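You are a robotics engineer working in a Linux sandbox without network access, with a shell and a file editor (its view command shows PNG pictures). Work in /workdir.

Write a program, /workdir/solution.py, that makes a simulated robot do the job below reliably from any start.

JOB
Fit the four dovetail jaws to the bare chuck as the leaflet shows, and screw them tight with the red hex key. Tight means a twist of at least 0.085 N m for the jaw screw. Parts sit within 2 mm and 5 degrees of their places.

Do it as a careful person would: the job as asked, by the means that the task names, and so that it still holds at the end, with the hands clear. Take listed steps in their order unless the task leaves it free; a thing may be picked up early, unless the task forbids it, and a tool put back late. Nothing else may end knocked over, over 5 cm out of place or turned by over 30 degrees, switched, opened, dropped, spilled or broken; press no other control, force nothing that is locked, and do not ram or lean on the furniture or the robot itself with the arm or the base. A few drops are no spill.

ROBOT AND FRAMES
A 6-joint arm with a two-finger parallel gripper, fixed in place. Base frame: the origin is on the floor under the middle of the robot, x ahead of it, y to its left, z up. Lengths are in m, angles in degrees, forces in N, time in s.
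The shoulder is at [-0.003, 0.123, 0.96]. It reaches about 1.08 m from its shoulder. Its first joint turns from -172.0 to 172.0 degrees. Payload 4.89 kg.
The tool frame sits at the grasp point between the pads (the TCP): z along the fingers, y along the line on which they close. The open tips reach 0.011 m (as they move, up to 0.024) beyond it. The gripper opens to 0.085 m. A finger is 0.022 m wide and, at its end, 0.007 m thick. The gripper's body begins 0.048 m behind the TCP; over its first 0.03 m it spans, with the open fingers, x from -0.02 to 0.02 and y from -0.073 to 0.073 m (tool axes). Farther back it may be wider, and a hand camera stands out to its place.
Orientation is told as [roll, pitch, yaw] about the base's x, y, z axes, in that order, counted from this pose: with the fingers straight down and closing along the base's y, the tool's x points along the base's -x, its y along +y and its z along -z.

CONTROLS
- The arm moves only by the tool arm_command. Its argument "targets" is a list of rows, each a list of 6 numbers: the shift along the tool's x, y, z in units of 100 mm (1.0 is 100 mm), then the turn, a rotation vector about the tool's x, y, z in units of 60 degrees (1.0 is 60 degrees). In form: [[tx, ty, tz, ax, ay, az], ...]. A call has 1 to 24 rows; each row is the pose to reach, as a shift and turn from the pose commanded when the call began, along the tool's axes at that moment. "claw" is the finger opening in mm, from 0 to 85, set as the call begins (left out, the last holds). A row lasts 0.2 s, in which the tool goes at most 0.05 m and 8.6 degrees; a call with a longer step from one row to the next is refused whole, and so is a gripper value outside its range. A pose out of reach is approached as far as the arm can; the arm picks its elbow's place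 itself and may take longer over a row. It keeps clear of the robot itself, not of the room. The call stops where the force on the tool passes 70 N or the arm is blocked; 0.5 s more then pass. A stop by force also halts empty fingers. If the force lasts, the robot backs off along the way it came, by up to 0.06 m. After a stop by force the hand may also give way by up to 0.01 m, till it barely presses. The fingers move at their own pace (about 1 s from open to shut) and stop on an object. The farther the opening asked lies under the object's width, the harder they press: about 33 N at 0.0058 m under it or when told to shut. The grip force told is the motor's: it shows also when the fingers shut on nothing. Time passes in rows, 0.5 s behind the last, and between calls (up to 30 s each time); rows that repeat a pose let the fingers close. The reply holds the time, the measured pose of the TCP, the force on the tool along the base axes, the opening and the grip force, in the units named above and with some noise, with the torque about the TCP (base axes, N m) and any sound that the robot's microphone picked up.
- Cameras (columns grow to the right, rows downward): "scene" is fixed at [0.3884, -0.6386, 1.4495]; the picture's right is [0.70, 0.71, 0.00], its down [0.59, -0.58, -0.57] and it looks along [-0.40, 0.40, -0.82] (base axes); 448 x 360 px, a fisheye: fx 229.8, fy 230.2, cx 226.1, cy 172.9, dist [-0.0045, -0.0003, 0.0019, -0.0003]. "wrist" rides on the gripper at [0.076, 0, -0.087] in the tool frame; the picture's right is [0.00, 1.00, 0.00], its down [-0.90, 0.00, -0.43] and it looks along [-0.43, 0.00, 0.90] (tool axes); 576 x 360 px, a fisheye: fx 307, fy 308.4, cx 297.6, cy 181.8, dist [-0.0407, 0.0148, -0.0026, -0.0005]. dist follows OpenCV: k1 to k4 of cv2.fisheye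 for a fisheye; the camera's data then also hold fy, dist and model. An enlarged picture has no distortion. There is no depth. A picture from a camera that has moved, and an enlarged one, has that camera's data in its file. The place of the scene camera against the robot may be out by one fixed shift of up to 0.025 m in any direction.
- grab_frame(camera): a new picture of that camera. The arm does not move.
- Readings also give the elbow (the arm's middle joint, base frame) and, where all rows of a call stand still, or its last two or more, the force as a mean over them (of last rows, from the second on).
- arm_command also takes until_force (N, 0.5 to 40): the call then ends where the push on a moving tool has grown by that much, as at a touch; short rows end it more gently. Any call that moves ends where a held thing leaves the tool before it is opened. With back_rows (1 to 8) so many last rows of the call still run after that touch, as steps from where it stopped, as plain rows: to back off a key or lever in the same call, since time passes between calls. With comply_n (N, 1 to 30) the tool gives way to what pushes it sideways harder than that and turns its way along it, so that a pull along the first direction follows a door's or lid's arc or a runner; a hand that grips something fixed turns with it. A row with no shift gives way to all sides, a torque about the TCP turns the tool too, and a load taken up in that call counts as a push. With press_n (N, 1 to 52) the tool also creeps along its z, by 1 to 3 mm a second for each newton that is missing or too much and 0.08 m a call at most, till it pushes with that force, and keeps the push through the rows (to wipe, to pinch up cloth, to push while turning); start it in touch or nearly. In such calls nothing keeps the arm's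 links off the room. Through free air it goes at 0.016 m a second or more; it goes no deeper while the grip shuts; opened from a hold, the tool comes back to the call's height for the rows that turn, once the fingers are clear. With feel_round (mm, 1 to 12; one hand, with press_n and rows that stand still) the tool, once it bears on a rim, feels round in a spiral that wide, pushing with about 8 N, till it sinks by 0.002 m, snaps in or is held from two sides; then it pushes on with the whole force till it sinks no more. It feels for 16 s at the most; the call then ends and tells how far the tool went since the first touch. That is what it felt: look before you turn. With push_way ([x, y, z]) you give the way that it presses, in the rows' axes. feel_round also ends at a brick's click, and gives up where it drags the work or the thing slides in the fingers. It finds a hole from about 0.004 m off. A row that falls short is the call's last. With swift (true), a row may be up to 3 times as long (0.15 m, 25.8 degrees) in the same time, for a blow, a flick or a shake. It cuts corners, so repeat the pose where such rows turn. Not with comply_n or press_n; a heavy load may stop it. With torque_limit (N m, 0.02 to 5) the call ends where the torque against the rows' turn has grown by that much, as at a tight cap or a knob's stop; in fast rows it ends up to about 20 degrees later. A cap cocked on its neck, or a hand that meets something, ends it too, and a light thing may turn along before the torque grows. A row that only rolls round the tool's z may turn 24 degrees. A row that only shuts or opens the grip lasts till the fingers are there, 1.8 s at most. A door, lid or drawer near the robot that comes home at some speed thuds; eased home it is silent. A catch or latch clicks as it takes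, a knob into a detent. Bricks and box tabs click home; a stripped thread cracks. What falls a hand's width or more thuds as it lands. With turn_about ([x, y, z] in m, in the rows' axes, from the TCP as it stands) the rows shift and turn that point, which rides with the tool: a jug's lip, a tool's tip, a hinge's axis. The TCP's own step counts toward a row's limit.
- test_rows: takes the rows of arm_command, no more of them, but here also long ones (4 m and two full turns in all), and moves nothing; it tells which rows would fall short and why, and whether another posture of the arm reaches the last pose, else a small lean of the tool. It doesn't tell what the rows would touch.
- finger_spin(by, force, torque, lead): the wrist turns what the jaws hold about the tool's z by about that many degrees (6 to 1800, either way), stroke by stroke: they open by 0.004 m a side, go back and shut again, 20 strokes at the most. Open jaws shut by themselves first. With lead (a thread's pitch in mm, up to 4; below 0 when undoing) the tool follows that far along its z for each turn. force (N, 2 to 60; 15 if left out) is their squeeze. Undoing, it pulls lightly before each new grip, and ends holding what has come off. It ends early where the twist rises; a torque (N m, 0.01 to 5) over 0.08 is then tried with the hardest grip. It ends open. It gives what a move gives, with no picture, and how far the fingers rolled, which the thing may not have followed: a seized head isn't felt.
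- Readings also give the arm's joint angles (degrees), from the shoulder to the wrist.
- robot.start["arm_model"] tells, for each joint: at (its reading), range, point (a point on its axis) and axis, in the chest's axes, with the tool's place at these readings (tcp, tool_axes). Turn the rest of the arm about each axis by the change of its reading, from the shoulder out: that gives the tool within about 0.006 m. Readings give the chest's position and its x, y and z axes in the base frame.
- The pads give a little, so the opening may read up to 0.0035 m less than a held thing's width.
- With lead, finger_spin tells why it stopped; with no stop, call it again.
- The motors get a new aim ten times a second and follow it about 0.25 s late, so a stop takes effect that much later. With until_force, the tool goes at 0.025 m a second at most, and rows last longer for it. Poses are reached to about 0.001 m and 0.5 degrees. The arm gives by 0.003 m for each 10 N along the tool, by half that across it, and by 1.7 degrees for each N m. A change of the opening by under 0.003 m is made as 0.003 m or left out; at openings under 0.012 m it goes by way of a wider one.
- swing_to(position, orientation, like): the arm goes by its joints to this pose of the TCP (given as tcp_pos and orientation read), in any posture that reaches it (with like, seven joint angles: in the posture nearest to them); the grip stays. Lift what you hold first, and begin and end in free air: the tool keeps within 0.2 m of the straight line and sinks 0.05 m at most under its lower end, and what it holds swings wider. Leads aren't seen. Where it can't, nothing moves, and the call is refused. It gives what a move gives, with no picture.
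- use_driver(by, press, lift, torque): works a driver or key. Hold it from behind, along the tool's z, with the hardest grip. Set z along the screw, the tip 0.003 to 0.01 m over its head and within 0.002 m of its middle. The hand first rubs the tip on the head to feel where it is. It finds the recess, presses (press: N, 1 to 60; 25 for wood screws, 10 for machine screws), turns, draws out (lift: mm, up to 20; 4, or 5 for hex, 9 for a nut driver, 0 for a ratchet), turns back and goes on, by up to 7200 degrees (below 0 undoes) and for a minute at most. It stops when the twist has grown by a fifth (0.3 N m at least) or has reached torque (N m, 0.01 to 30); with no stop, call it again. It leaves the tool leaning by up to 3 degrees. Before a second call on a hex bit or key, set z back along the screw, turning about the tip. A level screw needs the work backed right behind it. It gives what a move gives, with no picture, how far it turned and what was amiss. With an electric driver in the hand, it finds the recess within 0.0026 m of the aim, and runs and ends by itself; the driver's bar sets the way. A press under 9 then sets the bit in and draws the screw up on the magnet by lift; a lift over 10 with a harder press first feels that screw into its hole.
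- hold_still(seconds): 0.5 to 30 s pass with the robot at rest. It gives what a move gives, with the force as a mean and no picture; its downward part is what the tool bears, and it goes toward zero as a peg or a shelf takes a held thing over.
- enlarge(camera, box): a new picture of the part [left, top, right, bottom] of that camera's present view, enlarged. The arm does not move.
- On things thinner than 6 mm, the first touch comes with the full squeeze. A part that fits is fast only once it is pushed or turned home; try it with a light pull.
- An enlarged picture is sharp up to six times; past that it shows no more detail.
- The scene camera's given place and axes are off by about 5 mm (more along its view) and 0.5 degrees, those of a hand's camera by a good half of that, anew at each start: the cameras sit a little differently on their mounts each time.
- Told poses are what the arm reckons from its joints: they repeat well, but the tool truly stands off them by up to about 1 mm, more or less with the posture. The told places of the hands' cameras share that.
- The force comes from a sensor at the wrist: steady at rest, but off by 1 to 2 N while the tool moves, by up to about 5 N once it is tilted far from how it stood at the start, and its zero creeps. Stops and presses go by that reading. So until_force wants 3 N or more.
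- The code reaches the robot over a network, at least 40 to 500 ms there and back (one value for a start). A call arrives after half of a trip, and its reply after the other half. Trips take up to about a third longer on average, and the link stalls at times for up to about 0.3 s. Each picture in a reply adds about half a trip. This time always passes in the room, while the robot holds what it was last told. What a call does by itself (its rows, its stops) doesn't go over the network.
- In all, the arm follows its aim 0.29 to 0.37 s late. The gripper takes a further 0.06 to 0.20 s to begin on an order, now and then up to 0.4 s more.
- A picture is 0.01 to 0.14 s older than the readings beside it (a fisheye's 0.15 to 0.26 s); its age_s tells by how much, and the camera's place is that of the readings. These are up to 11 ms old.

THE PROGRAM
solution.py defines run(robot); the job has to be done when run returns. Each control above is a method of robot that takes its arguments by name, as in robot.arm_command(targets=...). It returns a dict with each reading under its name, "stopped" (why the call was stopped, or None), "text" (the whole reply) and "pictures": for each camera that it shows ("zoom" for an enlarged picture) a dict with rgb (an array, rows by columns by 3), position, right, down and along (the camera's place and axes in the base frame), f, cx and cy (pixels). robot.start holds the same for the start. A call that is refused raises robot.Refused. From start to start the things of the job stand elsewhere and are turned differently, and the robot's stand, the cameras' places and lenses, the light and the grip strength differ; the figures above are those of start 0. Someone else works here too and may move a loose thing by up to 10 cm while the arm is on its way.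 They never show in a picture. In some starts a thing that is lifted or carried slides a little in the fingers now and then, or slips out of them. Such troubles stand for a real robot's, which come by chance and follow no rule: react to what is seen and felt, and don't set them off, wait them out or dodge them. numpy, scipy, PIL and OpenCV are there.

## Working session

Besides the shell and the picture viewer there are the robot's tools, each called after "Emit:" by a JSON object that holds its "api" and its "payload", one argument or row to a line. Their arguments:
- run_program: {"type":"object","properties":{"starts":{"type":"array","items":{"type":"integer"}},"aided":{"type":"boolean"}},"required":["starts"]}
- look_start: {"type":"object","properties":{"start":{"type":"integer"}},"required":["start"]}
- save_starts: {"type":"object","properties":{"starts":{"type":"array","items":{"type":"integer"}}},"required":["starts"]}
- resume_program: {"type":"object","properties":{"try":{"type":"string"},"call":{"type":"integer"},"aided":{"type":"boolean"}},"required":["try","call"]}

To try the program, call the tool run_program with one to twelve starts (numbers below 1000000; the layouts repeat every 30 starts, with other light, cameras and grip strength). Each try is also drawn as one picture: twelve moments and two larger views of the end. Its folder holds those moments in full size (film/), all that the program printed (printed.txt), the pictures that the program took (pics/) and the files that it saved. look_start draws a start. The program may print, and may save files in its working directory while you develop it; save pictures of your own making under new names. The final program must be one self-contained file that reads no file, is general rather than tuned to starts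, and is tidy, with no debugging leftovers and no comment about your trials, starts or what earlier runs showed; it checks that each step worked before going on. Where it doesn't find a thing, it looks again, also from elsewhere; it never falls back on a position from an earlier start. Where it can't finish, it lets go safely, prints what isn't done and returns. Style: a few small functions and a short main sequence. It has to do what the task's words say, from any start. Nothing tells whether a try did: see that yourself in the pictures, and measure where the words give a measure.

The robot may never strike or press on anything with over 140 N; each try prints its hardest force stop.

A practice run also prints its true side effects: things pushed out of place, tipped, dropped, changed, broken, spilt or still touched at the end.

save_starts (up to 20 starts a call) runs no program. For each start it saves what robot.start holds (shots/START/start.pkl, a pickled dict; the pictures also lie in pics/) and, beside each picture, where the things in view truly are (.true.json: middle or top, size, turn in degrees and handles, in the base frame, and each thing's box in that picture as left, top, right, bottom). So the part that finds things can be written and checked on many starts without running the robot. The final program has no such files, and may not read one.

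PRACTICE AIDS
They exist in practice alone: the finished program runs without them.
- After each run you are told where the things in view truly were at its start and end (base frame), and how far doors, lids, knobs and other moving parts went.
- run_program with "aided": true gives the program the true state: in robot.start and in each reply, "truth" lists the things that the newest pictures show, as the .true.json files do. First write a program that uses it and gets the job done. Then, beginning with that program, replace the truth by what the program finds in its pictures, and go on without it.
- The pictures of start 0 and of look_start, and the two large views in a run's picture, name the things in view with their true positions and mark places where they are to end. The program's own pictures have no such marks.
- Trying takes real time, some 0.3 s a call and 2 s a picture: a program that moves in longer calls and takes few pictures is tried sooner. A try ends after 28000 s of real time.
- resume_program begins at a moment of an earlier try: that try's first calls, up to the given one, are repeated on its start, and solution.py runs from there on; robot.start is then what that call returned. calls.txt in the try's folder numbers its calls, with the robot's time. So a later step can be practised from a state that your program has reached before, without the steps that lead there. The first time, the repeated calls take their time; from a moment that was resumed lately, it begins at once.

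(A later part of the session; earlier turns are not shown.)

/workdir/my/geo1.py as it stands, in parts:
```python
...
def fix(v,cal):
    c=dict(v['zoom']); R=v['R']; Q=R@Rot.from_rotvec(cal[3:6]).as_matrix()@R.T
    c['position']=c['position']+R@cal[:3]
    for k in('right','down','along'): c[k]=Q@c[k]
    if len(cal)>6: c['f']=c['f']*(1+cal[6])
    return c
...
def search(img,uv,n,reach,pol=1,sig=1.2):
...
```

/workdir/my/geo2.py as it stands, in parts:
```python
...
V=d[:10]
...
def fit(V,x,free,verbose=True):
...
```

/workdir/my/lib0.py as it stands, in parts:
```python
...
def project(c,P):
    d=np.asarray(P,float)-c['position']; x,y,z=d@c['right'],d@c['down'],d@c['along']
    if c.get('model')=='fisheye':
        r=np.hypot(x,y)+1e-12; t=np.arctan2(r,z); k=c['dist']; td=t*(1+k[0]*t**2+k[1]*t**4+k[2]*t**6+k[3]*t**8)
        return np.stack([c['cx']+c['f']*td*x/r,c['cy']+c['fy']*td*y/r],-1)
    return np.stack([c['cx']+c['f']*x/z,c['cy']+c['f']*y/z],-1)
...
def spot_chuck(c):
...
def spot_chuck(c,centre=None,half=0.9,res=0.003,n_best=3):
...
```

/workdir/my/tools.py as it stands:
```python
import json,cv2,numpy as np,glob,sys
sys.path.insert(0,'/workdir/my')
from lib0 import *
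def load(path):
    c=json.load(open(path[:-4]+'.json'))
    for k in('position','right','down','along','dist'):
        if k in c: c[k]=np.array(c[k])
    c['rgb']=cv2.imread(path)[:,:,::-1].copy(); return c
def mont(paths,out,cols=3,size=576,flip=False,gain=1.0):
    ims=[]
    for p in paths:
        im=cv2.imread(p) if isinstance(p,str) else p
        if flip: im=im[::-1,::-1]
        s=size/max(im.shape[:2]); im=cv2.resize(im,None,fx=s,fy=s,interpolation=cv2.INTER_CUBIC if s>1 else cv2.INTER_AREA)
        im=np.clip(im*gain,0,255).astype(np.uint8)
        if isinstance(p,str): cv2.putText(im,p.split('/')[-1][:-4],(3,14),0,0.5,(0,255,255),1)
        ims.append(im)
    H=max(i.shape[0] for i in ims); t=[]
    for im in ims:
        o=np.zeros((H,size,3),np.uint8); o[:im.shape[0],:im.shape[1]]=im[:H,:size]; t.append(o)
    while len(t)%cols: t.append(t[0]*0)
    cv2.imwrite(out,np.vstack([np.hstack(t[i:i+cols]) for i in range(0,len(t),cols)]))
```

Emit:
{"api": "run_program", "payload": {
  "starts": [2,3,5,7,9,10,13,15,16,17],
  "aided": true
}}

```text
start 2: the program ran to its end; ended at 38 s after 27 calls; force stops 0; side effects: none; picture: runs/012_start2/film.png
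truly, at the start (base frame, m): dovetail jaw middle [0.666, 0.163, 0.753], turned -158.0 degrees; dovetail jaw middle [0.652, 0.065, 0.753], turned 178.0 degrees; dovetail jaw middle [0.902, 0.047, 0.753], turned 119.0 degrees; dovetail jaw middle [0.768, 0.211, 0.753], turned -140.0 degrees; jaw screw middle [0.605, -0.095, 0.774], turned 175.0 degrees; jaw screw middle [0.651, -0.099, 0.774], turned 175.0 degrees; jaw screw middle [0.697, -0.103, 0.774], turned 175.0 degrees; jaw screw middle [0.743, -0.107, 0.774], turned 175.0 degrees
truly, at the end (base frame, m): dovetail jaw middle [0.666, 0.163, 0.753], turned -158.0 degrees; dovetail jaw middle [0.652, 0.065, 0.753], turned 178.0 degrees; dovetail jaw middle [0.902, 0.047, 0.753], turned 119.0 degrees; dovetail jaw middle [0.768, 0.211, 0.753], turned -140.0 degrees; jaw screw middle [0.605, -0.095, 0.774], turned 175.0 degrees; jaw screw middle [0.651, -0.099, 0.774], turned 175.0 degrees; jaw screw middle [0.697, -0.103, 0.774], turned 175.0 degrees; jaw screw middle [0.743, -0.107, 0.774], turned 175.0 degrees; red hex key middle [0.797, -0.111, 0.797], turned -95.0 degrees; screw rack middle [0.697, -0.103, 0.758], turned -95.0 degrees; cherry egg cup middle [0.705, -0.2, 0.76], turned -90.0 degrees; miniature volcano bowl middle [0.62, -0.2, 0.751], turned -70.0 degrees; purpleheart ring box middle [0.62, -0.285, 0.76], turned -90.0 degrees; walnut napkin ring middle [0.705, -0.285, 0.756], turned -90.0 degrees; address label middle [0.85, -0.25, 0.815], turned -90.0 degrees; label feeder middle [0.876, -0.25, 0.777], turned -90.0 degrees
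0 [(0.83, [0.769, 0.076], 0.0), (0.53, [0.547, -0.395], 0.0), (0.53, [0.622, -0.047], 54.0)]
verify 0.77 [0.771 0.078 0.816] 0.0
overB t 7.5 p [0.7709, 0.0789, 1.0998] o [0.0, 0.1, 0.0] err [-0.2  0.5 -0.2] F [-0.9, 0.4, -0.8] T [-0.04, -0.12, 0.0] w 0.0853 g 0.2 j [-4.4, 29.8, 0.0, 58.3, 88.0, 90.0, -4.4]

start 3: the program ran to its end; ended at 40 s after 30 calls; force stops 0; side effects: none; picture: runs/012_start3/film.png
truly, at the start (base frame, m): dovetail jaw middle [0.685, -0.046, 0.753], turned 101.0 degrees; dovetail jaw middle [0.658, 0.232, 0.753], turned -116.0 degrees; dovetail jaw middle [0.992, 0.078, 0.753], turned 14.0 degrees; dovetail jaw middle [0.815, 0.234, 0.753], turned -141.0 degrees; purpleheart ring box middle [0.67, -0.285, 0.76], turned -90.0 degrees; miniature volcano bowl middle [0.67, -0.2, 0.751], turned -70.0 degrees; cherry egg cup middle [0.755, -0.2, 0.76], turned -90.0 degrees; walnut napkin ring middle [0.755, -0.285, 0.756], turned -90.0 degrees; postal carton left bottom flap middle [0.695, -0.42, 0.748], turned to 0.0 degrees (shut 90.0, open 0.0); postal carton front bottom flap middle [0.691, -0.45, 0.742], turned to 0.0 degrees (shut 90.0, open 0.0); address label middle [0.9, -0.25, 0.815], turned -90.0 degrees; postal carton left wall middle [0.78, -0.42, 0.748], turned to 2.0 degrees (shut 90.0, open 0.0)
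truly, at the end (base frame, m): dovetail jaw middle [0.685, -0.046, 0.753], turned 101.0 degrees; dovetail jaw middle [0.658, 0.232, 0.753], turned -116.0 degrees; dovetail jaw middle [0.992, 0.078, 0.753], turned 14.0 degrees; dovetail jaw middle [0.815, 0.234, 0.753], turned -141.0 degrees; jaw screw middle [0.802, -0.072, 0.774], turned -168.0 degrees; jaw screw middle [0.847, -0.062, 0.774], turned -168.0 degrees; jaw screw middle [0.893, -0.053, 0.774], turned -168.0 degrees; jaw screw middle [0.938, -0.044, 0.774], turned -168.0 degrees; red hex key middle [0.99, -0.033, 0.797], turned -78.0 degrees; screw rack middle [0.893, -0.053, 0.758], turned -78.0 degrees; address label middle [0.9, -0.25, 0.815], turned -90.0 degrees; cherry egg cup middle [0.755, -0.2, 0.76], turned -90.0 degrees; label feeder middle [0.926, -0.25, 0.777], turned -90.0 degrees; miniature volcano bowl middle [0.67, -0.2, 0.751], turned -70.0 degrees; walnut napkin ring middle [0.755, -0.285, 0.756], turned -90.0 degrees; chuck jaws leaflet middle [1.13, 0.084, 0.873], turned -90.0 degrees
truly, parts that move: postal carton left bottom flap turns from 90 (shut) to 0 (open) degrees: 0 at the start, 0 to 0 on the way, 0 at the end; postal carton front bottom flap turns from 90 (shut) to 0 (open) degrees: 0 at the start, 0 to 0 on the way, 0 at the end; postal carton left wall turns from 90 (shut) to 0 (open) degrees: 2 at the start, 2 to 2 on the way, 2 at the end
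0 [(0.73, [0.832, 0.077], 0.0), (0.62, [0.946, 0.104], 36.0), (0.6, [0.973, -0.313], 78.0)]
verify 0.68 [0.834 0.078 0.816] 0.0
35 [(0.82, [0.84, 0.076], 0.0), (0.66, [0.672, 0.241], 72.0), (0.59, [0.837, -0.302], 84.0)]
verify 0.75 [0.839 0.078 0.816] 0.0
overB t 10.0 p [0.8385, 0.0781, 1.0999] o [0.2, 0.1, 0.1] err [-0.2  0.6 -0.1] F [0.3, -0.7, 1.2] T [0.09, 0.04, 0.0] w 0.0851 g 0.1 j [-4.2, 42.2, 0.0, 38.0, 80.0, 89.8, -4.3]
SHORT ['elbow: [0.3629, -0.016, 1.258]', 'out of reach, approached as far as the arm can: row 1 (row 1: joint 6 at its end (1 is at the shoulder); short by 0.007 m and 7.0 degrees)', "joints allow a turn about the tool's z of: [0.0, -350.0]", 'chest position: [0.0, -0.0001, 0.96]', 'chest axes: [[1.0, 0.0, 0.0], [0.0, 1.0, 0.0], [0.0, 0.0, 1.0]]']

start 5: the program ran to its end; ended at 39 s after 27 calls; force stops 0; side effects: none; picture: runs/012_start5/film.png
truly, at the start (base frame, m): dovetail jaw middle [0.779, 0.361, 0.753], turned -119.0 degrees; dovetail jaw middle [0.587, 0.317, 0.753], turned 15.0 degrees; dovetail jaw middle [0.626, 0.086, 0.753], turned -131.0 degrees; dovetail jaw middle [0.87, 0.363, 0.753], turned -2.0 degrees; miniature volcano bowl middle [0.62, -0.05, 0.751], turned -70.0 degrees; screw rack middle [0.801, 0.029, 0.758], turned -95.0 degrees; cherry egg cup middle [0.705, -0.05, 0.76], turned -90.0 degrees
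truly, at the end (base frame, m): dovetail jaw middle [0.779, 0.361, 0.753], turned -119.0 degrees; dovetail jaw middle [0.587, 0.317, 0.753], turned 15.0 degrees; dovetail jaw middle [0.626, 0.086, 0.753], turned -131.0 degrees; dovetail jaw middle [0.87, 0.363, 0.753], turned -2.0 degrees; jaw screw middle [0.709, 0.037, 0.774], turned 175.0 degrees; jaw screw middle [0.755, 0.033, 0.774], turned 175.0 degrees; jaw screw middle [0.801, 0.029, 0.774], turned 175.0 degrees; jaw screw middle [0.846, 0.024, 0.774], turned 175.0 degrees; red hex key middle [0.9, 0.019, 0.797], turned -95.0 degrees; screw rack middle [0.801, 0.029, 0.758], turned -95.0 degrees; address label middle [0.85, -0.1, 0.815], turned -90.0 degrees; cherry egg cup middle [0.705, -0.05, 0.76], turned -90.0 degrees; label feeder middle [0.876, -0.1, 0.777], turned -90.0 degrees; miniature volcano bowl middle [0.62, -0.05, 0.751], turned -70.0 degrees; walnut napkin ring middle [0.705, -0.135, 0.756], turned -90.0 degrees; purpleheart ring box middle [0.62, -0.135, 0.76], turned -90.0 degrees
truly, parts that move: postal carton left bottom flap turns from 90 (shut) to 0 (open) degrees: 0 at the start, 0 to 0 on the way, 0 at the end; postal carton left wall turns from 90 (shut) to 0 (open) degrees: 2 at the start, 2 to 2 on the way, 2 at the end
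0 [(0.8, [0.777, 0.226], 0.0), (0.62, [0.735, 0.091], 84.0), (0.59, [1.026, 0.157], 0.0)]
verify 0.79 [0.78  0.225 0.816] 0.0
overB t 6.6 p [0.7795, 0.2252, 1.0996] o [-0.1, 0.2, 0.0] err [-0.8 -0.1 -0.4] F [-0.5, 0.1, 0.3] T [-0.02, -0.1, 0.0] w 0.0852 g 0.1 j [7.2, 36.5, 0.0, 47.5, 83.9, 90.0, 7.2]

start 7: the program ran to its end; ended at 39 s after 27 calls; force stops 0; side effects: none; picture: runs/012_start7/film.png
truly, at the start (base frame, m): dovetail jaw middle [0.436, 0.554, 0.753], turned -94.0 degrees; dovetail jaw middle [0.592, 0.773, 0.753], turned 15.0 degrees; dovetail jaw middle [0.31, 0.602, 0.753], turned 57.0 degrees; dovetail jaw middle [0.48, 0.904, 0.753], turned -124.0 degrees; miniature volcano bowl middle [0.58, 0.368, 0.751], turned -25.0 degrees
truly, at the end (base frame, m): dovetail jaw middle [0.436, 0.554, 0.753], turned -94.0 degrees; dovetail jaw middle [0.592, 0.773, 0.753], turned 15.0 degrees; dovetail jaw middle [0.31, 0.602, 0.753], turned 57.0 degrees; dovetail jaw middle [0.48, 0.904, 0.753], turned -124.0 degrees; jaw screw middle [0.514, 0.444, 0.774], turned -130.0 degrees; jaw screw middle [0.543, 0.479, 0.774], turned -130.0 degrees; jaw screw middle [0.572, 0.515, 0.774], turned -130.0 degrees; jaw screw middle [0.602, 0.55, 0.774], turned -130.0 degrees; red hex key middle [0.636, 0.592, 0.797], turned -40.0 degrees; screw rack middle [0.572, 0.515, 0.758], turned -40.0 degrees; cherry egg cup middle [0.64, 0.428, 0.76], turned -45.0 degrees; miniature volcano bowl middle [0.58, 0.368, 0.751], turned -25.0 degrees; address label middle [0.778, 0.495, 0.815], turned -45.0 degrees; walnut napkin ring middle [0.7, 0.368, 0.756], turned -45.0 degrees; purpleheart ring box middle [0.64, 0.308, 0.76], turned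 -45.0 degrees; label feeder middle [0.796, 0.514, 0.777], turned -45.0 degrees
0 [(0.77, [0.501, 0.666], 42.0), (0.59, [0.489, 0.483], 48.0), (0.56, [0.462, 0.45], 54.0)]
verify 0.74 [0.504 0.669 0.816] 42.0
overB t 7.1 p [0.5045, 0.6687, 1.0998] o [0.1, 0.1, 42.0] err [ 0.3 -0.4 -0.2] F [0.2, -0.8, -0.2] T [0.12, 0.02, 0.01] w 0.0851 g 0.0 j [46.8, 47.1, 0.0, 29.2, 76.2, 89.9, 4.8]
SHORT ['elbow: [0.274, 0.235, 1.2431]', 'out of reach, approached as far as the arm can: row 1 (row 1: joint 6 at its end (1 is at the shoulder); short by 0.008 m and 7.0 degrees)', "joints allow a turn about the tool's z of: [0.0, -350.0]", 'chest position: [-0.0001, 0.0001, 0.96]', 'chest axes: [[1.0, 0.0, 0.0], [0.0, 1.0, 0.0], [0.0, 0.0, 1.0]]']
SHORT ['elbow: [0.281, 0.349, 1.0591]', 'out of reach, approached as far as the arm can: row 8 (row 8: joint 3 at its end (1 is at the shoulder); short by 0.017 m and 0.0 degrees)', "joints allow a turn about the tool's z of: [160.0, -190.0]", 'chest position: [-0.0001, 0.0001, 0.96]', 'chest axes: [[1.0, 0.0, 0.0], [0.0, 1.0, 0.0], [0.0, 0.0, 1.0]]']
SHORT ['elbow: [0.28, 0.3471, 1.0681]', 'out of reach, approached as far as the arm can: row 1 (row 1: joint 3 at its end (1 is at the shoulder); short by 0.01 m and 0.0 degrees)', "joints allow a turn about the tool's z of: [160.0, -190.0]", 'chest position: [-0.0001, 0.0001, 0.96]', 'chest axes: [[1.0, 0.0, 0.0], [0.0, 1.0, 0.0], [0.0, 0.0, 1.0]]']

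start 9: the program ran to its end; ended at 33 s after 27 calls; force stops 0; side effects: none; picture: runs/012_start9/film.png
truly, at the start (base frame, m): dovetail jaw middle [0.547, 0.18, 0.753], turned -125.0 degrees; dovetail jaw middle [0.569, 0.321, 0.753], turned -157.0 degrees; dovetail jaw middle [0.636, 0.229, 0.753], turned 143.0 degrees; dovetail jaw middle [0.787, 0.396, 0.753], turned -162.0 degrees; red hex key middle [0.815, 0.072, 0.797], turned -71.0 degrees; screw rack middle [0.721, 0.039, 0.758], turned -71.0 degrees; cherry egg cup middle [0.655, -0.1, 0.76], turned -90.0 degrees; miniature volcano bowl middle [0.57, -0.1, 0.751], turned -70.0 degrees; address label middle [0.8, -0.15, 0.815], turned -90.0 degrees; purpleheart ring box middle [0.57, -0.185, 0.76], turned -90.0 degrees; walnut napkin ring middle [0.655, -0.185, 0.756], turned -90.0 degrees
truly, at the end (base frame, m): dovetail jaw middle [0.547, 0.18, 0.753], turned -125.0 degrees; dovetail jaw middle [0.569, 0.321, 0.753], turned -157.0 degrees; dovetail jaw middle [0.636, 0.229, 0.753], turned 143.0 degrees; dovetail jaw middle [0.787, 0.396, 0.753], turned -162.0 degrees; jaw screw middle [0.634, 0.009, 0.774], turned -161.0 degrees; jaw screw middle [0.677, 0.024, 0.774], turned -161.0 degrees; jaw screw middle [0.721, 0.039, 0.774], turned -161.0 degrees; jaw screw middle [0.764, 0.054, 0.774], turned -161.0 degrees; red hex key middle [0.815, 0.072, 0.797], turned -71.0 degrees; screw rack middle [0.721, 0.039, 0.758], turned -71.0 degrees; cherry egg cup middle [0.655, -0.1, 0.76], turned -90.0 degrees; address label middle [0.8, -0.15, 0.815], turned -90.0 degrees; miniature volcano bowl middle [0.57, -0.1, 0.751], turned -70.0 degrees; walnut napkin ring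 middle [0.655, -0.185, 0.756], turned -90.0 degrees; label feeder middle [0.826, -0.15, 0.777], turned -90.0 degrees; purpleheart ring box middle [0.57, -0.185, 0.76], turned -90.0 degrees
0 [(0.82, [0.728, 0.171], 0.0), (0.59, [1.199, -0.84], 0.0), (0.57, [0.917, 0.363], 36.0)]
verify 0.83 [0.73  0.172 0.816] 0.0
overB t 5.6 p [0.7296, 0.1721, 1.0998] o [0.0, 0.0, 0.0] err [-0.6  0.2 -0.2] F [-0.2, -1.0, 0.1] T [0.1, -0.02, 0.0] w 0.0853 g 0.2 j [3.3, 26.0, 0.0, 64.0, 90.0, 90.0, 3.3]

start 10: the program ran to its end; ended at 43 s after 27 calls; force stops 0; side effects: none; picture: runs/012_start10/film.png
truly, at the start (base frame, m): dovetail jaw middle [0.914, 0.015, 0.753], turned -49.0 degrees; dovetail jaw middle [0.617, -0.068, 0.753], turned -47.0 degrees; dovetail jaw middle [0.651, 0.123, 0.753], turned -52.0 degrees; dovetail jaw middle [0.897, 0.106, 0.753], turned -115.0 degrees; jaw screw middle [0.742, -0.157, 0.774], turned -155.0 degrees; jaw screw middle [0.867, -0.099, 0.774], turned -155.0 degrees; miniature volcano bowl middle [0.62, -0.25, 0.751], turned -70.0 degrees; cherry egg cup middle [0.705, -0.25, 0.76], turned -90.0 degrees; purpleheart ring box middle [0.62, -0.335, 0.76], turned -90.0 degrees; walnut napkin ring middle [0.705, -0.335, 0.756], turned -90.0 degrees; address label middle [0.85, -0.3, 0.815], turned -90.0 degrees; screw rack middle [0.826, -0.118, 0.758], turned -65.0 degrees; red hex key middle [0.916, -0.076, 0.797], turned -65.0 degrees; label feeder middle [0.876, -0.3, 0.777], turned -90.0 degrees; postal carton left bottom flap middle [0.645, -0.47, 0.748], turned to 0.0 degrees (shut 90.0, open 0.0); postal carton left wall middle [0.73, -0.47, 0.748], turned to 2.0 degrees (shut 90.0, open 0.0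)
truly, at the end (base frame, m): dovetail jaw middle [0.914, 0.015, 0.753], turned -49.0 degrees; dovetail jaw middle [0.617, -0.068, 0.753], turned -47.0 degrees; dovetail jaw middle [0.651, 0.123, 0.753], turned -52.0 degrees; dovetail jaw middle [0.897, 0.106, 0.753], turned -115.0 degrees; jaw screw middle [0.742, -0.157, 0.774], turned -155.0 degrees; jaw screw middle [0.784, -0.137, 0.774], turned -155.0 degrees; jaw screw middle [0.826, -0.118, 0.774], turned -155.0 degrees; jaw screw middle [0.867, -0.099, 0.774], turned -155.0 degrees; red hex key middle [0.916, -0.076, 0.797], turned -65.0 degrees; screw rack middle [0.826, -0.118, 0.758], turned -65.0 degrees; address label middle [0.85, -0.3, 0.815], turned -90.0 degrees; cherry egg cup middle [0.705, -0.25, 0.76], turned -90.0 degrees; label feeder middle [0.876, -0.3, 0.777], turned -90.0 degrees; miniature volcano bowl middle [0.62, -0.25, 0.751], turned -70.0 degrees; walnut napkin ring middle [0.705, -0.335, 0.756], turned -90.0 degrees; chuck jaws leaflet middle [1.076, -0.079, 0.873], turned -94.0 degrees
truly, parts that move: postal carton left bottom flap turns from 90 (shut) to 0 (open) degrees: 0 at the start, 0 to 0 on the way, 0 at the end; postal carton left wall turns from 90 (shut) to 0 (open) degrees: 2 at the start, 2 to 2 on the way, 2 at the end
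0 [(0.77, [0.78, 0.025], 0.0), (0.62, [0.921, -0.356], 84.0), (0.61, [0.84, -0.791], 24.0)]
verify 0.78 [0.782 0.026 0.816] 0.0
overB t 8.2 p [0.7819, 0.0259, 1.0996] o [0.0, 0.0, 0.0] err [-0.2  0.3 -0.4] F [0.4, -0.3, 0.8] T [0.05, 0.05, -0.01] w 0.0852 g 0.1 j [-8.6, 30.9, 0.0, 56.7, 87.5, 90.0, -8.6]

start 13: the program ran to its end; ended at 35 s after 27 calls; force stops 0; side effects: none; picture: runs/012_start13/film.png
truly, at the start (base frame, m): dovetail jaw middle [0.7, 0.309, 0.753], turned -158.0 degrees; dovetail jaw middle [0.606, 0.389, 0.753], turned -128.0 degrees; dovetail jaw middle [0.881, 0.266, 0.753], turned 162.0 degrees; dovetail jaw middle [0.607, 0.167, 0.753], turned 16.0 degrees
truly, at the end (base frame, m): dovetail jaw middle [0.7, 0.309, 0.753], turned -158.0 degrees; dovetail jaw middle [0.606, 0.389, 0.753], turned -128.0 degrees; dovetail jaw middle [0.881, 0.266, 0.753], turned 162.0 degrees; dovetail jaw middle [0.607, 0.167, 0.753], turned 16.0 degrees; jaw screw middle [0.677, 0.002, 0.774], turned -164.0 degrees; jaw screw middle [0.721, 0.015, 0.774], turned -164.0 degrees; jaw screw middle [0.765, 0.027, 0.774], turned -164.0 degrees; jaw screw middle [0.81, 0.039, 0.774], turned -164.0 degrees; red hex key middle [0.862, 0.054, 0.797], turned -74.0 degrees; screw rack middle [0.765, 0.027, 0.758], turned -74.0 degrees; address label middle [0.8, -0.15, 0.815], turned -90.0 degrees; cherry egg cup middle [0.655, -0.1, 0.76], turned -90.0 degrees; label feeder middle [0.826, -0.15, 0.777], turned -90.0 degrees; miniature volcano bowl middle [0.57, -0.1, 0.751], turned -70.0 degrees; walnut napkin ring middle [0.655, -0.185, 0.756], turned -90.0 degrees; purpleheart ring box middle [0.57, -0.185, 0.76],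 turned -90.0 degrees
0 [(0.83, [0.724, 0.178], 0.0), (0.56, [0.604, 0.697], 36.0), (0.52, [0.541, -0.152], 12.0)]
verify 0.77 [0.725 0.18  0.816] 0.0
overB t 6.9 p [0.7242, 0.1799, 1.0997] o [-0.1, 0.2, 0.0] err [-0.6  0.4 -0.3] F [-0.1, 0.5, 0.7] T [-0.07, -0.01, 0.01] w 0.0851 g 0.0 j [3.9, 25.6, 0.0, 64.6, 90.0, 90.1, 3.9]

start 15: the program ran to its end; ended at 34 s after 27 calls; force stops 0; side effects: none; picture: runs/012_start15/film.png
truly, at the start (base frame, m): dovetail jaw middle [0.574, 0.302, 0.753], turned 71.0 degrees; dovetail jaw middle [0.763, 0.253, 0.753], turned 81.0 degrees; dovetail jaw middle [0.752, -0.009, 0.753], turned 174.0 degrees; dovetail jaw middle [0.522, -0.017, 0.753], turned 55.0 degrees; jaw screw middle [0.556, -0.121, 0.774], turned -176.0 degrees; miniature volcano bowl middle [0.47, -0.2, 0.751], turned -70.0 degrees; cherry egg cup middle [0.555, -0.2, 0.76], turned -90.0 degrees; screw rack middle [0.648, -0.115, 0.758], turned -86.0 degrees; purpleheart ring box middle [0.47, -0.285, 0.76], turned -90.0 degrees; red hex key middle [0.748, -0.109, 0.797], turned -86.0 degrees; walnut napkin ring middle [0.555, -0.285, 0.756], turned -90.0 degrees; address label middle [0.7, -0.25, 0.815], turned -90.0 degrees; label feeder middle [0.726, -0.25, 0.777], turned -90.0 degrees
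truly, at the end (base frame, m): dovetail jaw middle [0.574, 0.302, 0.753], turned 71.0 degrees; dovetail jaw middle [0.763, 0.253, 0.753], turned 81.0 degrees; dovetail jaw middle [0.752, -0.009, 0.753], turned 174.0 degrees; dovetail jaw middle [0.522, -0.017, 0.753], turned 55.0 degrees; jaw screw middle [0.556, -0.121, 0.774], turned -176.0 degrees; jaw screw middle [0.602, -0.118, 0.774], turned -176.0 degrees; jaw screw middle [0.648, -0.115, 0.774], turned -176.0 degrees; jaw screw middle [0.694, -0.112, 0.774], turned -176.0 degrees; red hex key middle [0.748, -0.109, 0.797], turned -86.0 degrees; screw rack middle [0.648, -0.115, 0.758], turned -86.0 degrees; address label middle [0.7, -0.25, 0.815], turned -90.0 degrees; cherry egg cup middle [0.555, -0.2, 0.76], turned -90.0 degrees; label feeder middle [0.726, -0.25, 0.777], turned -90.0 degrees; miniature volcano bowl middle [0.47, -0.2, 0.751], turned -70.0 degrees; walnut napkin ring middle [0.555, -0.285, 0.756], turned -90.0 degrees; purpleheart ring box middle [0.47, -0.285, 0.76], turned -90.0 degrees
truly, parts that move: postal carton left bottom flap turns from 90 (shut) to 0 (open) degrees: 0 at the start, 0 to 0 on the way, 0 at the end; postal carton left wall turns from 90 (shut) to 0 (open) degrees: 2 at the start, 2 to 2 on the way, 2 at the end
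0 [(0.82, [0.629, 0.075], 0.0), (0.62, [0.62, -0.069], 6.0), (0.61, [0.668, -0.066], 0.0)]
verify 0.81 [0.631 0.075 0.816] 0.0
overB t 6.2 p [0.6308, 0.0754, 1.0997] o [0.0, 0.1, 0.0] err [ 0.3 -0.  -0.3] F [-0.2, 0.2, -0.2] T [-0.03, -0.04, 0.0] w 0.0853 g 0.0 j [-5.9, 9.5, 0.0, 85.9, 95.3, 90.0, -5.9]

start 16: the program ran to its end; ended at 15 s after 9 calls; force stops 0; side effects: none; picture: runs/012_start16/film.png
truly, at the start (base frame, m): dovetail jaw middle [0.391, 0.391, 0.753], turned 98.0 degrees; dovetail jaw middle [0.414, 0.477, 0.753], turned -135.0 degrees; dovetail jaw middle [0.321, 0.566, 0.753], turned -80.0 degrees; dovetail jaw middle [0.39, 0.696, 0.753], turned 65.0 degrees; jaw screw middle [0.506, 0.323, 0.774], turned -140.0 degrees; jaw screw middle [0.541, 0.353, 0.774], turned -140.0 degrees; jaw screw middle [0.576, 0.382, 0.774], turned -140.0 degrees; jaw screw middle [0.612, 0.412, 0.774], turned -140.0 degrees; postal carton left bottom flap middle [0.753, 0.089, 0.748], turned to 0.0 degrees (shut 90.0, open 0.0); purpleheart ring box middle [0.64, 0.166, 0.76], turned -45.0 degrees; postal carton front bottom flap middle [0.772, 0.064, 0.742], turned to 0.0 degrees (shut 90.0, open 0.0); walnut napkin ring middle [0.7, 0.226, 0.756], turned -45.0 degrees; postal carton left wall middle [0.813, 0.149, 0.748], turned to 2.0 degrees (shut 90.0, open 0.0); miniature volcano bowl middle [0.58, 0.226, 0.751], turned -25.0 degrees; postal carton back bottom flap middle [0.878, -0.042, 0.751], turned to 0.0 degrees (shut 90.0, open 0.0); cherry egg cup middle [0.64, 0.286, 0.76], turned -45.0 degrees
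truly, at the end (base frame, m): dovetail jaw middle [0.391, 0.391, 0.753], turned 98.0 degrees; dovetail jaw middle [0.414, 0.477, 0.753], turned -135.0 degrees; dovetail jaw middle [0.321, 0.566, 0.753], turned -80.0 degrees; dovetail jaw middle [0.39, 0.696, 0.753], turned 65.0 degrees; purpleheart ring box middle [0.64, 0.166, 0.76], turned -45.0 degrees; postal carton left bottom flap middle [0.753, 0.089, 0.748], turned to 0.0 degrees (shut 90.0, open 0.0); postal carton front bottom flap middle [0.772, 0.064, 0.742], turned to 0.0 degrees (shut 90.0, open 0.0)
truly, parts that move: postal carton left bottom flap turns from 90 (shut) to 0 (open) degrees: 0 at the start, 0 to 0 on the way, 0 at the end; postal carton front bottom flap turns from 90 (shut) to 0 (open) degrees: 0 at the start, 0 to 0 on the way, 0 at the end; postal carton left wall turns from 90 (shut) to 0 (open) degrees: 2 at the start, 2 to 2 on the way, 2 at the end; postal carton back bottom flap turns from 90 (shut) to 0 (open) degrees: 0 at the start, 0 to 0 on the way, 0 at the end
0 [(0.6, [0.762, 0.269], 42.0), (0.56, [0.972, -0.31], 54.0), (0.54, [0.798, 0.533], 60.0)]
35 [(0.76, [0.5, 0.531], 42.0), (0.64, [0.731, 0.456], 72.0), (0.57, [1.088, -0.063], 0.0)]
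verify 0.7 [0.502 0.533 0.816] 42.0
-35 [(0.57, [0.953, -0.293], 42.0), (0.56, [0.764, 0.268], 42.0), (0.53, [1.061, 0.163], 42.0)]
70 [(0.64, [1.022, 0.197], 36.0), (0.59, [0.8, 0.437], 36.0), (0.57, [0.761, 0.266], 42.0)]

start 17: the program ran to its end; ended at 40 s after 27 calls; force stops 0; side effects: none; picture: runs/012_start17/film.png
truly, at the start (base frame, m): dovetail jaw middle [0.804, 0.27, 0.753], turned -50.0 degrees; dovetail jaw middle [0.906, 0.218, 0.753], turned 51.0 degrees; dovetail jaw middle [0.604, 0.156, 0.753], turned -47.0 degrees; dovetail jaw middle [0.931, 0.088, 0.753], turned 53.0 degrees; miniature volcano bowl middle [0.62, -0.15, 0.751], turned -70.0 degrees; screw rack middle [0.821, -0.027, 0.758], turned -96.0 degrees; cherry egg cup middle [0.705, -0.15, 0.76], turned -90.0 degrees
truly, at the end (base frame, m): dovetail jaw middle [0.804, 0.27, 0.753], turned -50.0 degrees; dovetail jaw middle [0.906, 0.218, 0.753], turned 51.0 degrees; dovetail jaw middle [0.604, 0.156, 0.753], turned -47.0 degrees; dovetail jaw middle [0.931, 0.088, 0.753], turned 53.0 degrees; jaw screw middle [0.73, -0.018, 0.774], turned 174.0 degrees; jaw screw middle [0.776, -0.022, 0.774], turned 174.0 degrees; jaw screw middle [0.821, -0.027, 0.774], turned 174.0 degrees; jaw screw middle [0.867, -0.032, 0.774], turned 174.0 degrees; red hex key middle [0.921, -0.037, 0.797], turned -96.0 degrees; screw rack middle [0.821, -0.027, 0.758], turned -96.0 degrees; address label middle [0.85, -0.2, 0.815], turned -90.0 degrees; cherry egg cup middle [0.705, -0.15, 0.76], turned -90.0 degrees; label feeder middle [0.876, -0.2, 0.777], turned -90.0 degrees; miniature volcano bowl middle [0.62, -0.15, 0.751], turned -70.0 degrees; walnut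 napkin ring middle [0.705, -0.235, 0.756], turned -90.0 degrees; purpleheart ring box middle [0.62, -0.235, 0.76], turned -90.0 degrees
truly, parts that move: postal carton left wall turns from 90 (shut) to 0 (open) degrees: 2 at the start, 2 to 2 on the way, 2 at the end
0 [(0.81, [0.778, 0.125], 0.0), (0.61, [0.838, 0.02], 84.0), (0.58, [0.778, 0.179], 0.0)]
verify 0.81 [0.78  0.125 0.816] 0.0
overB t 7.2 p [0.7791, 0.1255, 1.0994] o [0.0, 0.1, 0.0] err [-0.5  0.4 -0.6] F [-0.6, -0.4, -0.1] T [0.04, -0.1, -0.02] w 0.0851 g 0.0 j [-0.7, 32.2, 0.0, 54.6, 86.7, 90.0, -0.7]
```

```bash
cd /workdir; python3 -c "
import sys; sys.path.insert(0,'my')
from tools import *
d=pickle.load(open('runs/011_start1/data.pkl','rb'))
mont([x['zoom']['rgb'][:,:,::-1] for x in d[1:2]+d[3:]],'my/v.png',cols=4,size=440,flip=True,gain=1.2)"
```

```text
(no output)
```

View /workdir/my/v.png

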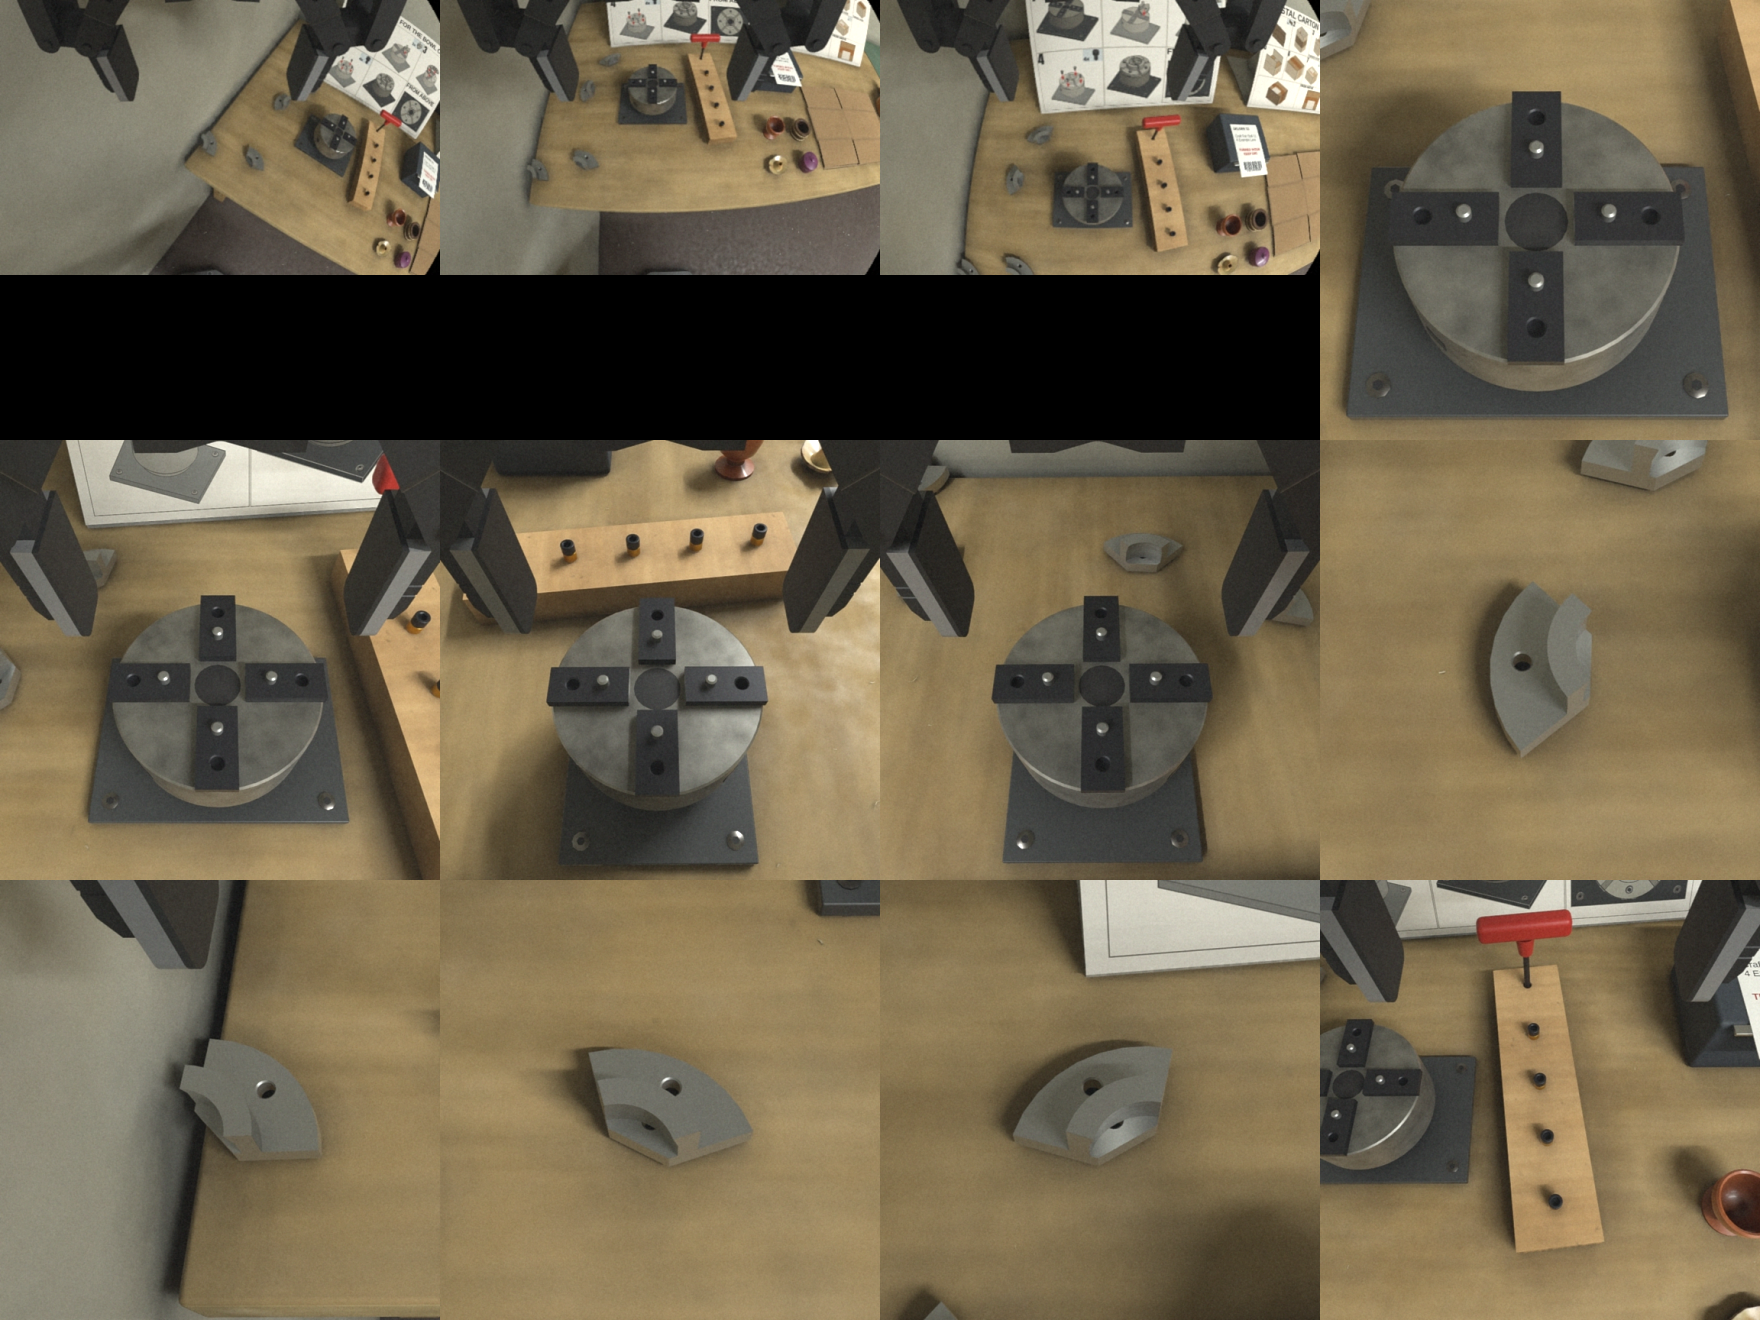

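```bash
cd /workdir && cat > my/cal2.py <<'EOF'
import sys; sys.path.insert(0,'my')
from geo2 import *
import geo2
def finger_model(g,w):
    hx,zt,dy=g; P=[];T=[]
    for s in(-1,1):
        y=s*(w/2+dy)
        for t in np.linspace(-.7,.7,8): P.append([t*hx,y,zt]); T.append([-s,0,0])
        for t in np.linspace(.003,.02,8): P.append([-hx,y,zt-t]); T.append([0,0,-s])
        for t in np.linspace(.002,.005,4): P.append([hx,y+s*t,zt]); T.append([0,-1,0])
    return np.array(P),np.array(T,float)
def toolcam(v,cal):
    c=fix(v,cal); R=v['R']; 
    c['position']=R.T@(c['position']-v['p'])
    for k in('right','down','along'): c[k]=R.T@c[k]
    return c
def fitf(v,cal):
    sh=np.zeros(3); P,T=finger_model([0.011,0.011,0],v['w']); c=toolcam(v,cal)
    for reach in(12,6,3):
        uv=project(c,P+sh); t=project(c,P+sh+T*1e-4)-uv; t/=np.linalg.norm(t,axis=1)[:,None]; n=np.stack([-t[:,1],t[:,0]],1)
        off,g=search(c['rgb'][...,0].astype(float),uv,n,reach,0); q=uv+n*off[:,None]
        s=least_squares(lambda y:((project(c,P+y)-q)*n).sum(1),sh,loss='soft_l1',f_scale=.3,x_scale=1e-3); sh=s.x
    return sh,np.median(abs(s.fun))
for f in ['runs/011_start1/data.pkl']+sorted(glob.glob('runs/012_*/data.pkl')):
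    D=pickle.load(open(f,'rb')); V=[v for v in D if v['tag']=='chuck']
    if not V: continue
    s,Q,yaw=spot_chuck(V[0]['zoom'],V[1]['p'],0.04,0.0015)[0]
    x=np.array([Q[0],Q[1],np.radians(yaw),0.818,0.005,0.013,0.0502,0.009,0.011]+[0]*7)
    x=fit(V[:1],x,[0,1,2],False); x=fit(V[:1],x,[0,1,2],False)
    for _ in range(2): x=fit(V,x,[0,1,2,9,10,11],False)
    x=fit(V,x,[0,1,2,9,10,11,12,13,14],False)
    per=[np.round((fit([v],x,[0,1],False)-x)[:2]*1000,1).tolist() for v in V]
    print(f[5:16],np.round(x[:2],4),round(np.degrees(x[2]),2),'cal',np.round(x[9:12]*1000,1),np.round(np.degrees(x[12:15]),2),per,'fing',[np.round(fitf(v,x[9:])[0]*1000,1).tolist() for v in V[1:3]])
EOF
python3 my/cal2.py
```

```text
011_start1/ [0.6801 0.0744] -0.12 cal [ 2.7  0.2 -1. ] [-0.16 -0.54  0.23] [[0.0, 0.0], [0.1, 0.0], [-0.1, 0.0], [-0.0, -0.1]] fing [[0.1, -0.4, 0.1], [0.5, 0.6, -0.2]]
012_start10 [0.7809 0.025 ] 0.3 cal [0.3 1.5 1.4] [ 0.08 -0.07 -0.18] [[0.0, 0.0], [0.2, -0.0], [-0.1, 0.1], [-0.0, -0.1]] fing [[-0.0, -0.3, -0.8], [-0.1, 0.6, -0.6]]
012_start13 [0.7303 0.175 ] 0.1 cal [ 0.3 -1.1 -0.4] [ 0.28 -0.22 -0.11] [[-0.0, -0.0], [0.1, 0.1], [-0.2, -0.1], [0.0, -0.1]] fing [[-1.9, -0.1, -1.5], [0.6, 0.3, -1.8]]
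012_start15 [0.6313 0.074 ] 0.02 cal [-2.6 -0.1 -1.5] [ 0.25  0.4  -0.09] [[0.0, 0.0], [-0.1, 0.0], [-0.0, -0.1], [0.0, -0.0]] fing [[-0.8, 0.3, -0.7], [0.5, 0.7, -0.8]]
012_start17 [0.7808 0.1253] 0.23 cal [-1.1 -0.   0.6] [ 0.12  0.06 -0.45] [[0.0, 0.0], [0.1, 0.0], [-0.1, 0.0], [-0.0, -0.1]] fing [[-0.6, 0.3, -0.9], [0.2, 1.1, -0.8]]
012_start2/ [0.781  0.0742] -0.01 cal [ 1.8 -2.6 -2.1] [-0.08 -0.28 -0.12] [[0.0, -0.0], [-0.0, -0.1], [0.0, 0.0], [-0.0, 0.0]] fing [[-0.2, -0.3, -0.6], [-0.2, 0.7, -0.7]]
012_start3/ [0.8302 0.0754] -0.62 cal [-1.7  4.4  7.9] [-0.1  -0.03  0.73] [[0.0, 0.0], [-0.1, -0.0], [0.1, -0.0], [-0.0, 0.1]] fing [[0.4, -0.6, -1.3], [-0.2, 0.4, -1.6]]
012_start5/ [0.781  0.2246] -0.16 cal [0.4 0.9 0.8] [ 0.15 -0.16  0.16] [[0.0, -0.0], [0.0, 0.1], [-0.1, -0.0], [0.0, -0.1]] fing [[-0.7, 0.3, -1.7], [0.4, 0.9, -1.9]]
012_start7/ [0.5039 0.6752] 44.91 cal [-0.5 -1.   0.1] [-0.25  0.28 -0.12] [[0.0, 0.0], [-0.0, -0.0], [-0.0, -0.0], [-0.1, -0.1]] fing [[0.8, -1.4, -2.9], [4.2, -0.7, -4.6]]
012_start9/ [0.7301 0.1743] 1.04 cal [-1.2 -0.1  0.6] [-0.17  0.12 -0.97] [[0.0, 0.0], [0.2, 0.2], [-0.5, 0.0], [0.0, -0.2]] fing [[-1.0, -0.3, -0.2], [-2.5, -0.4, 0.1]]
```

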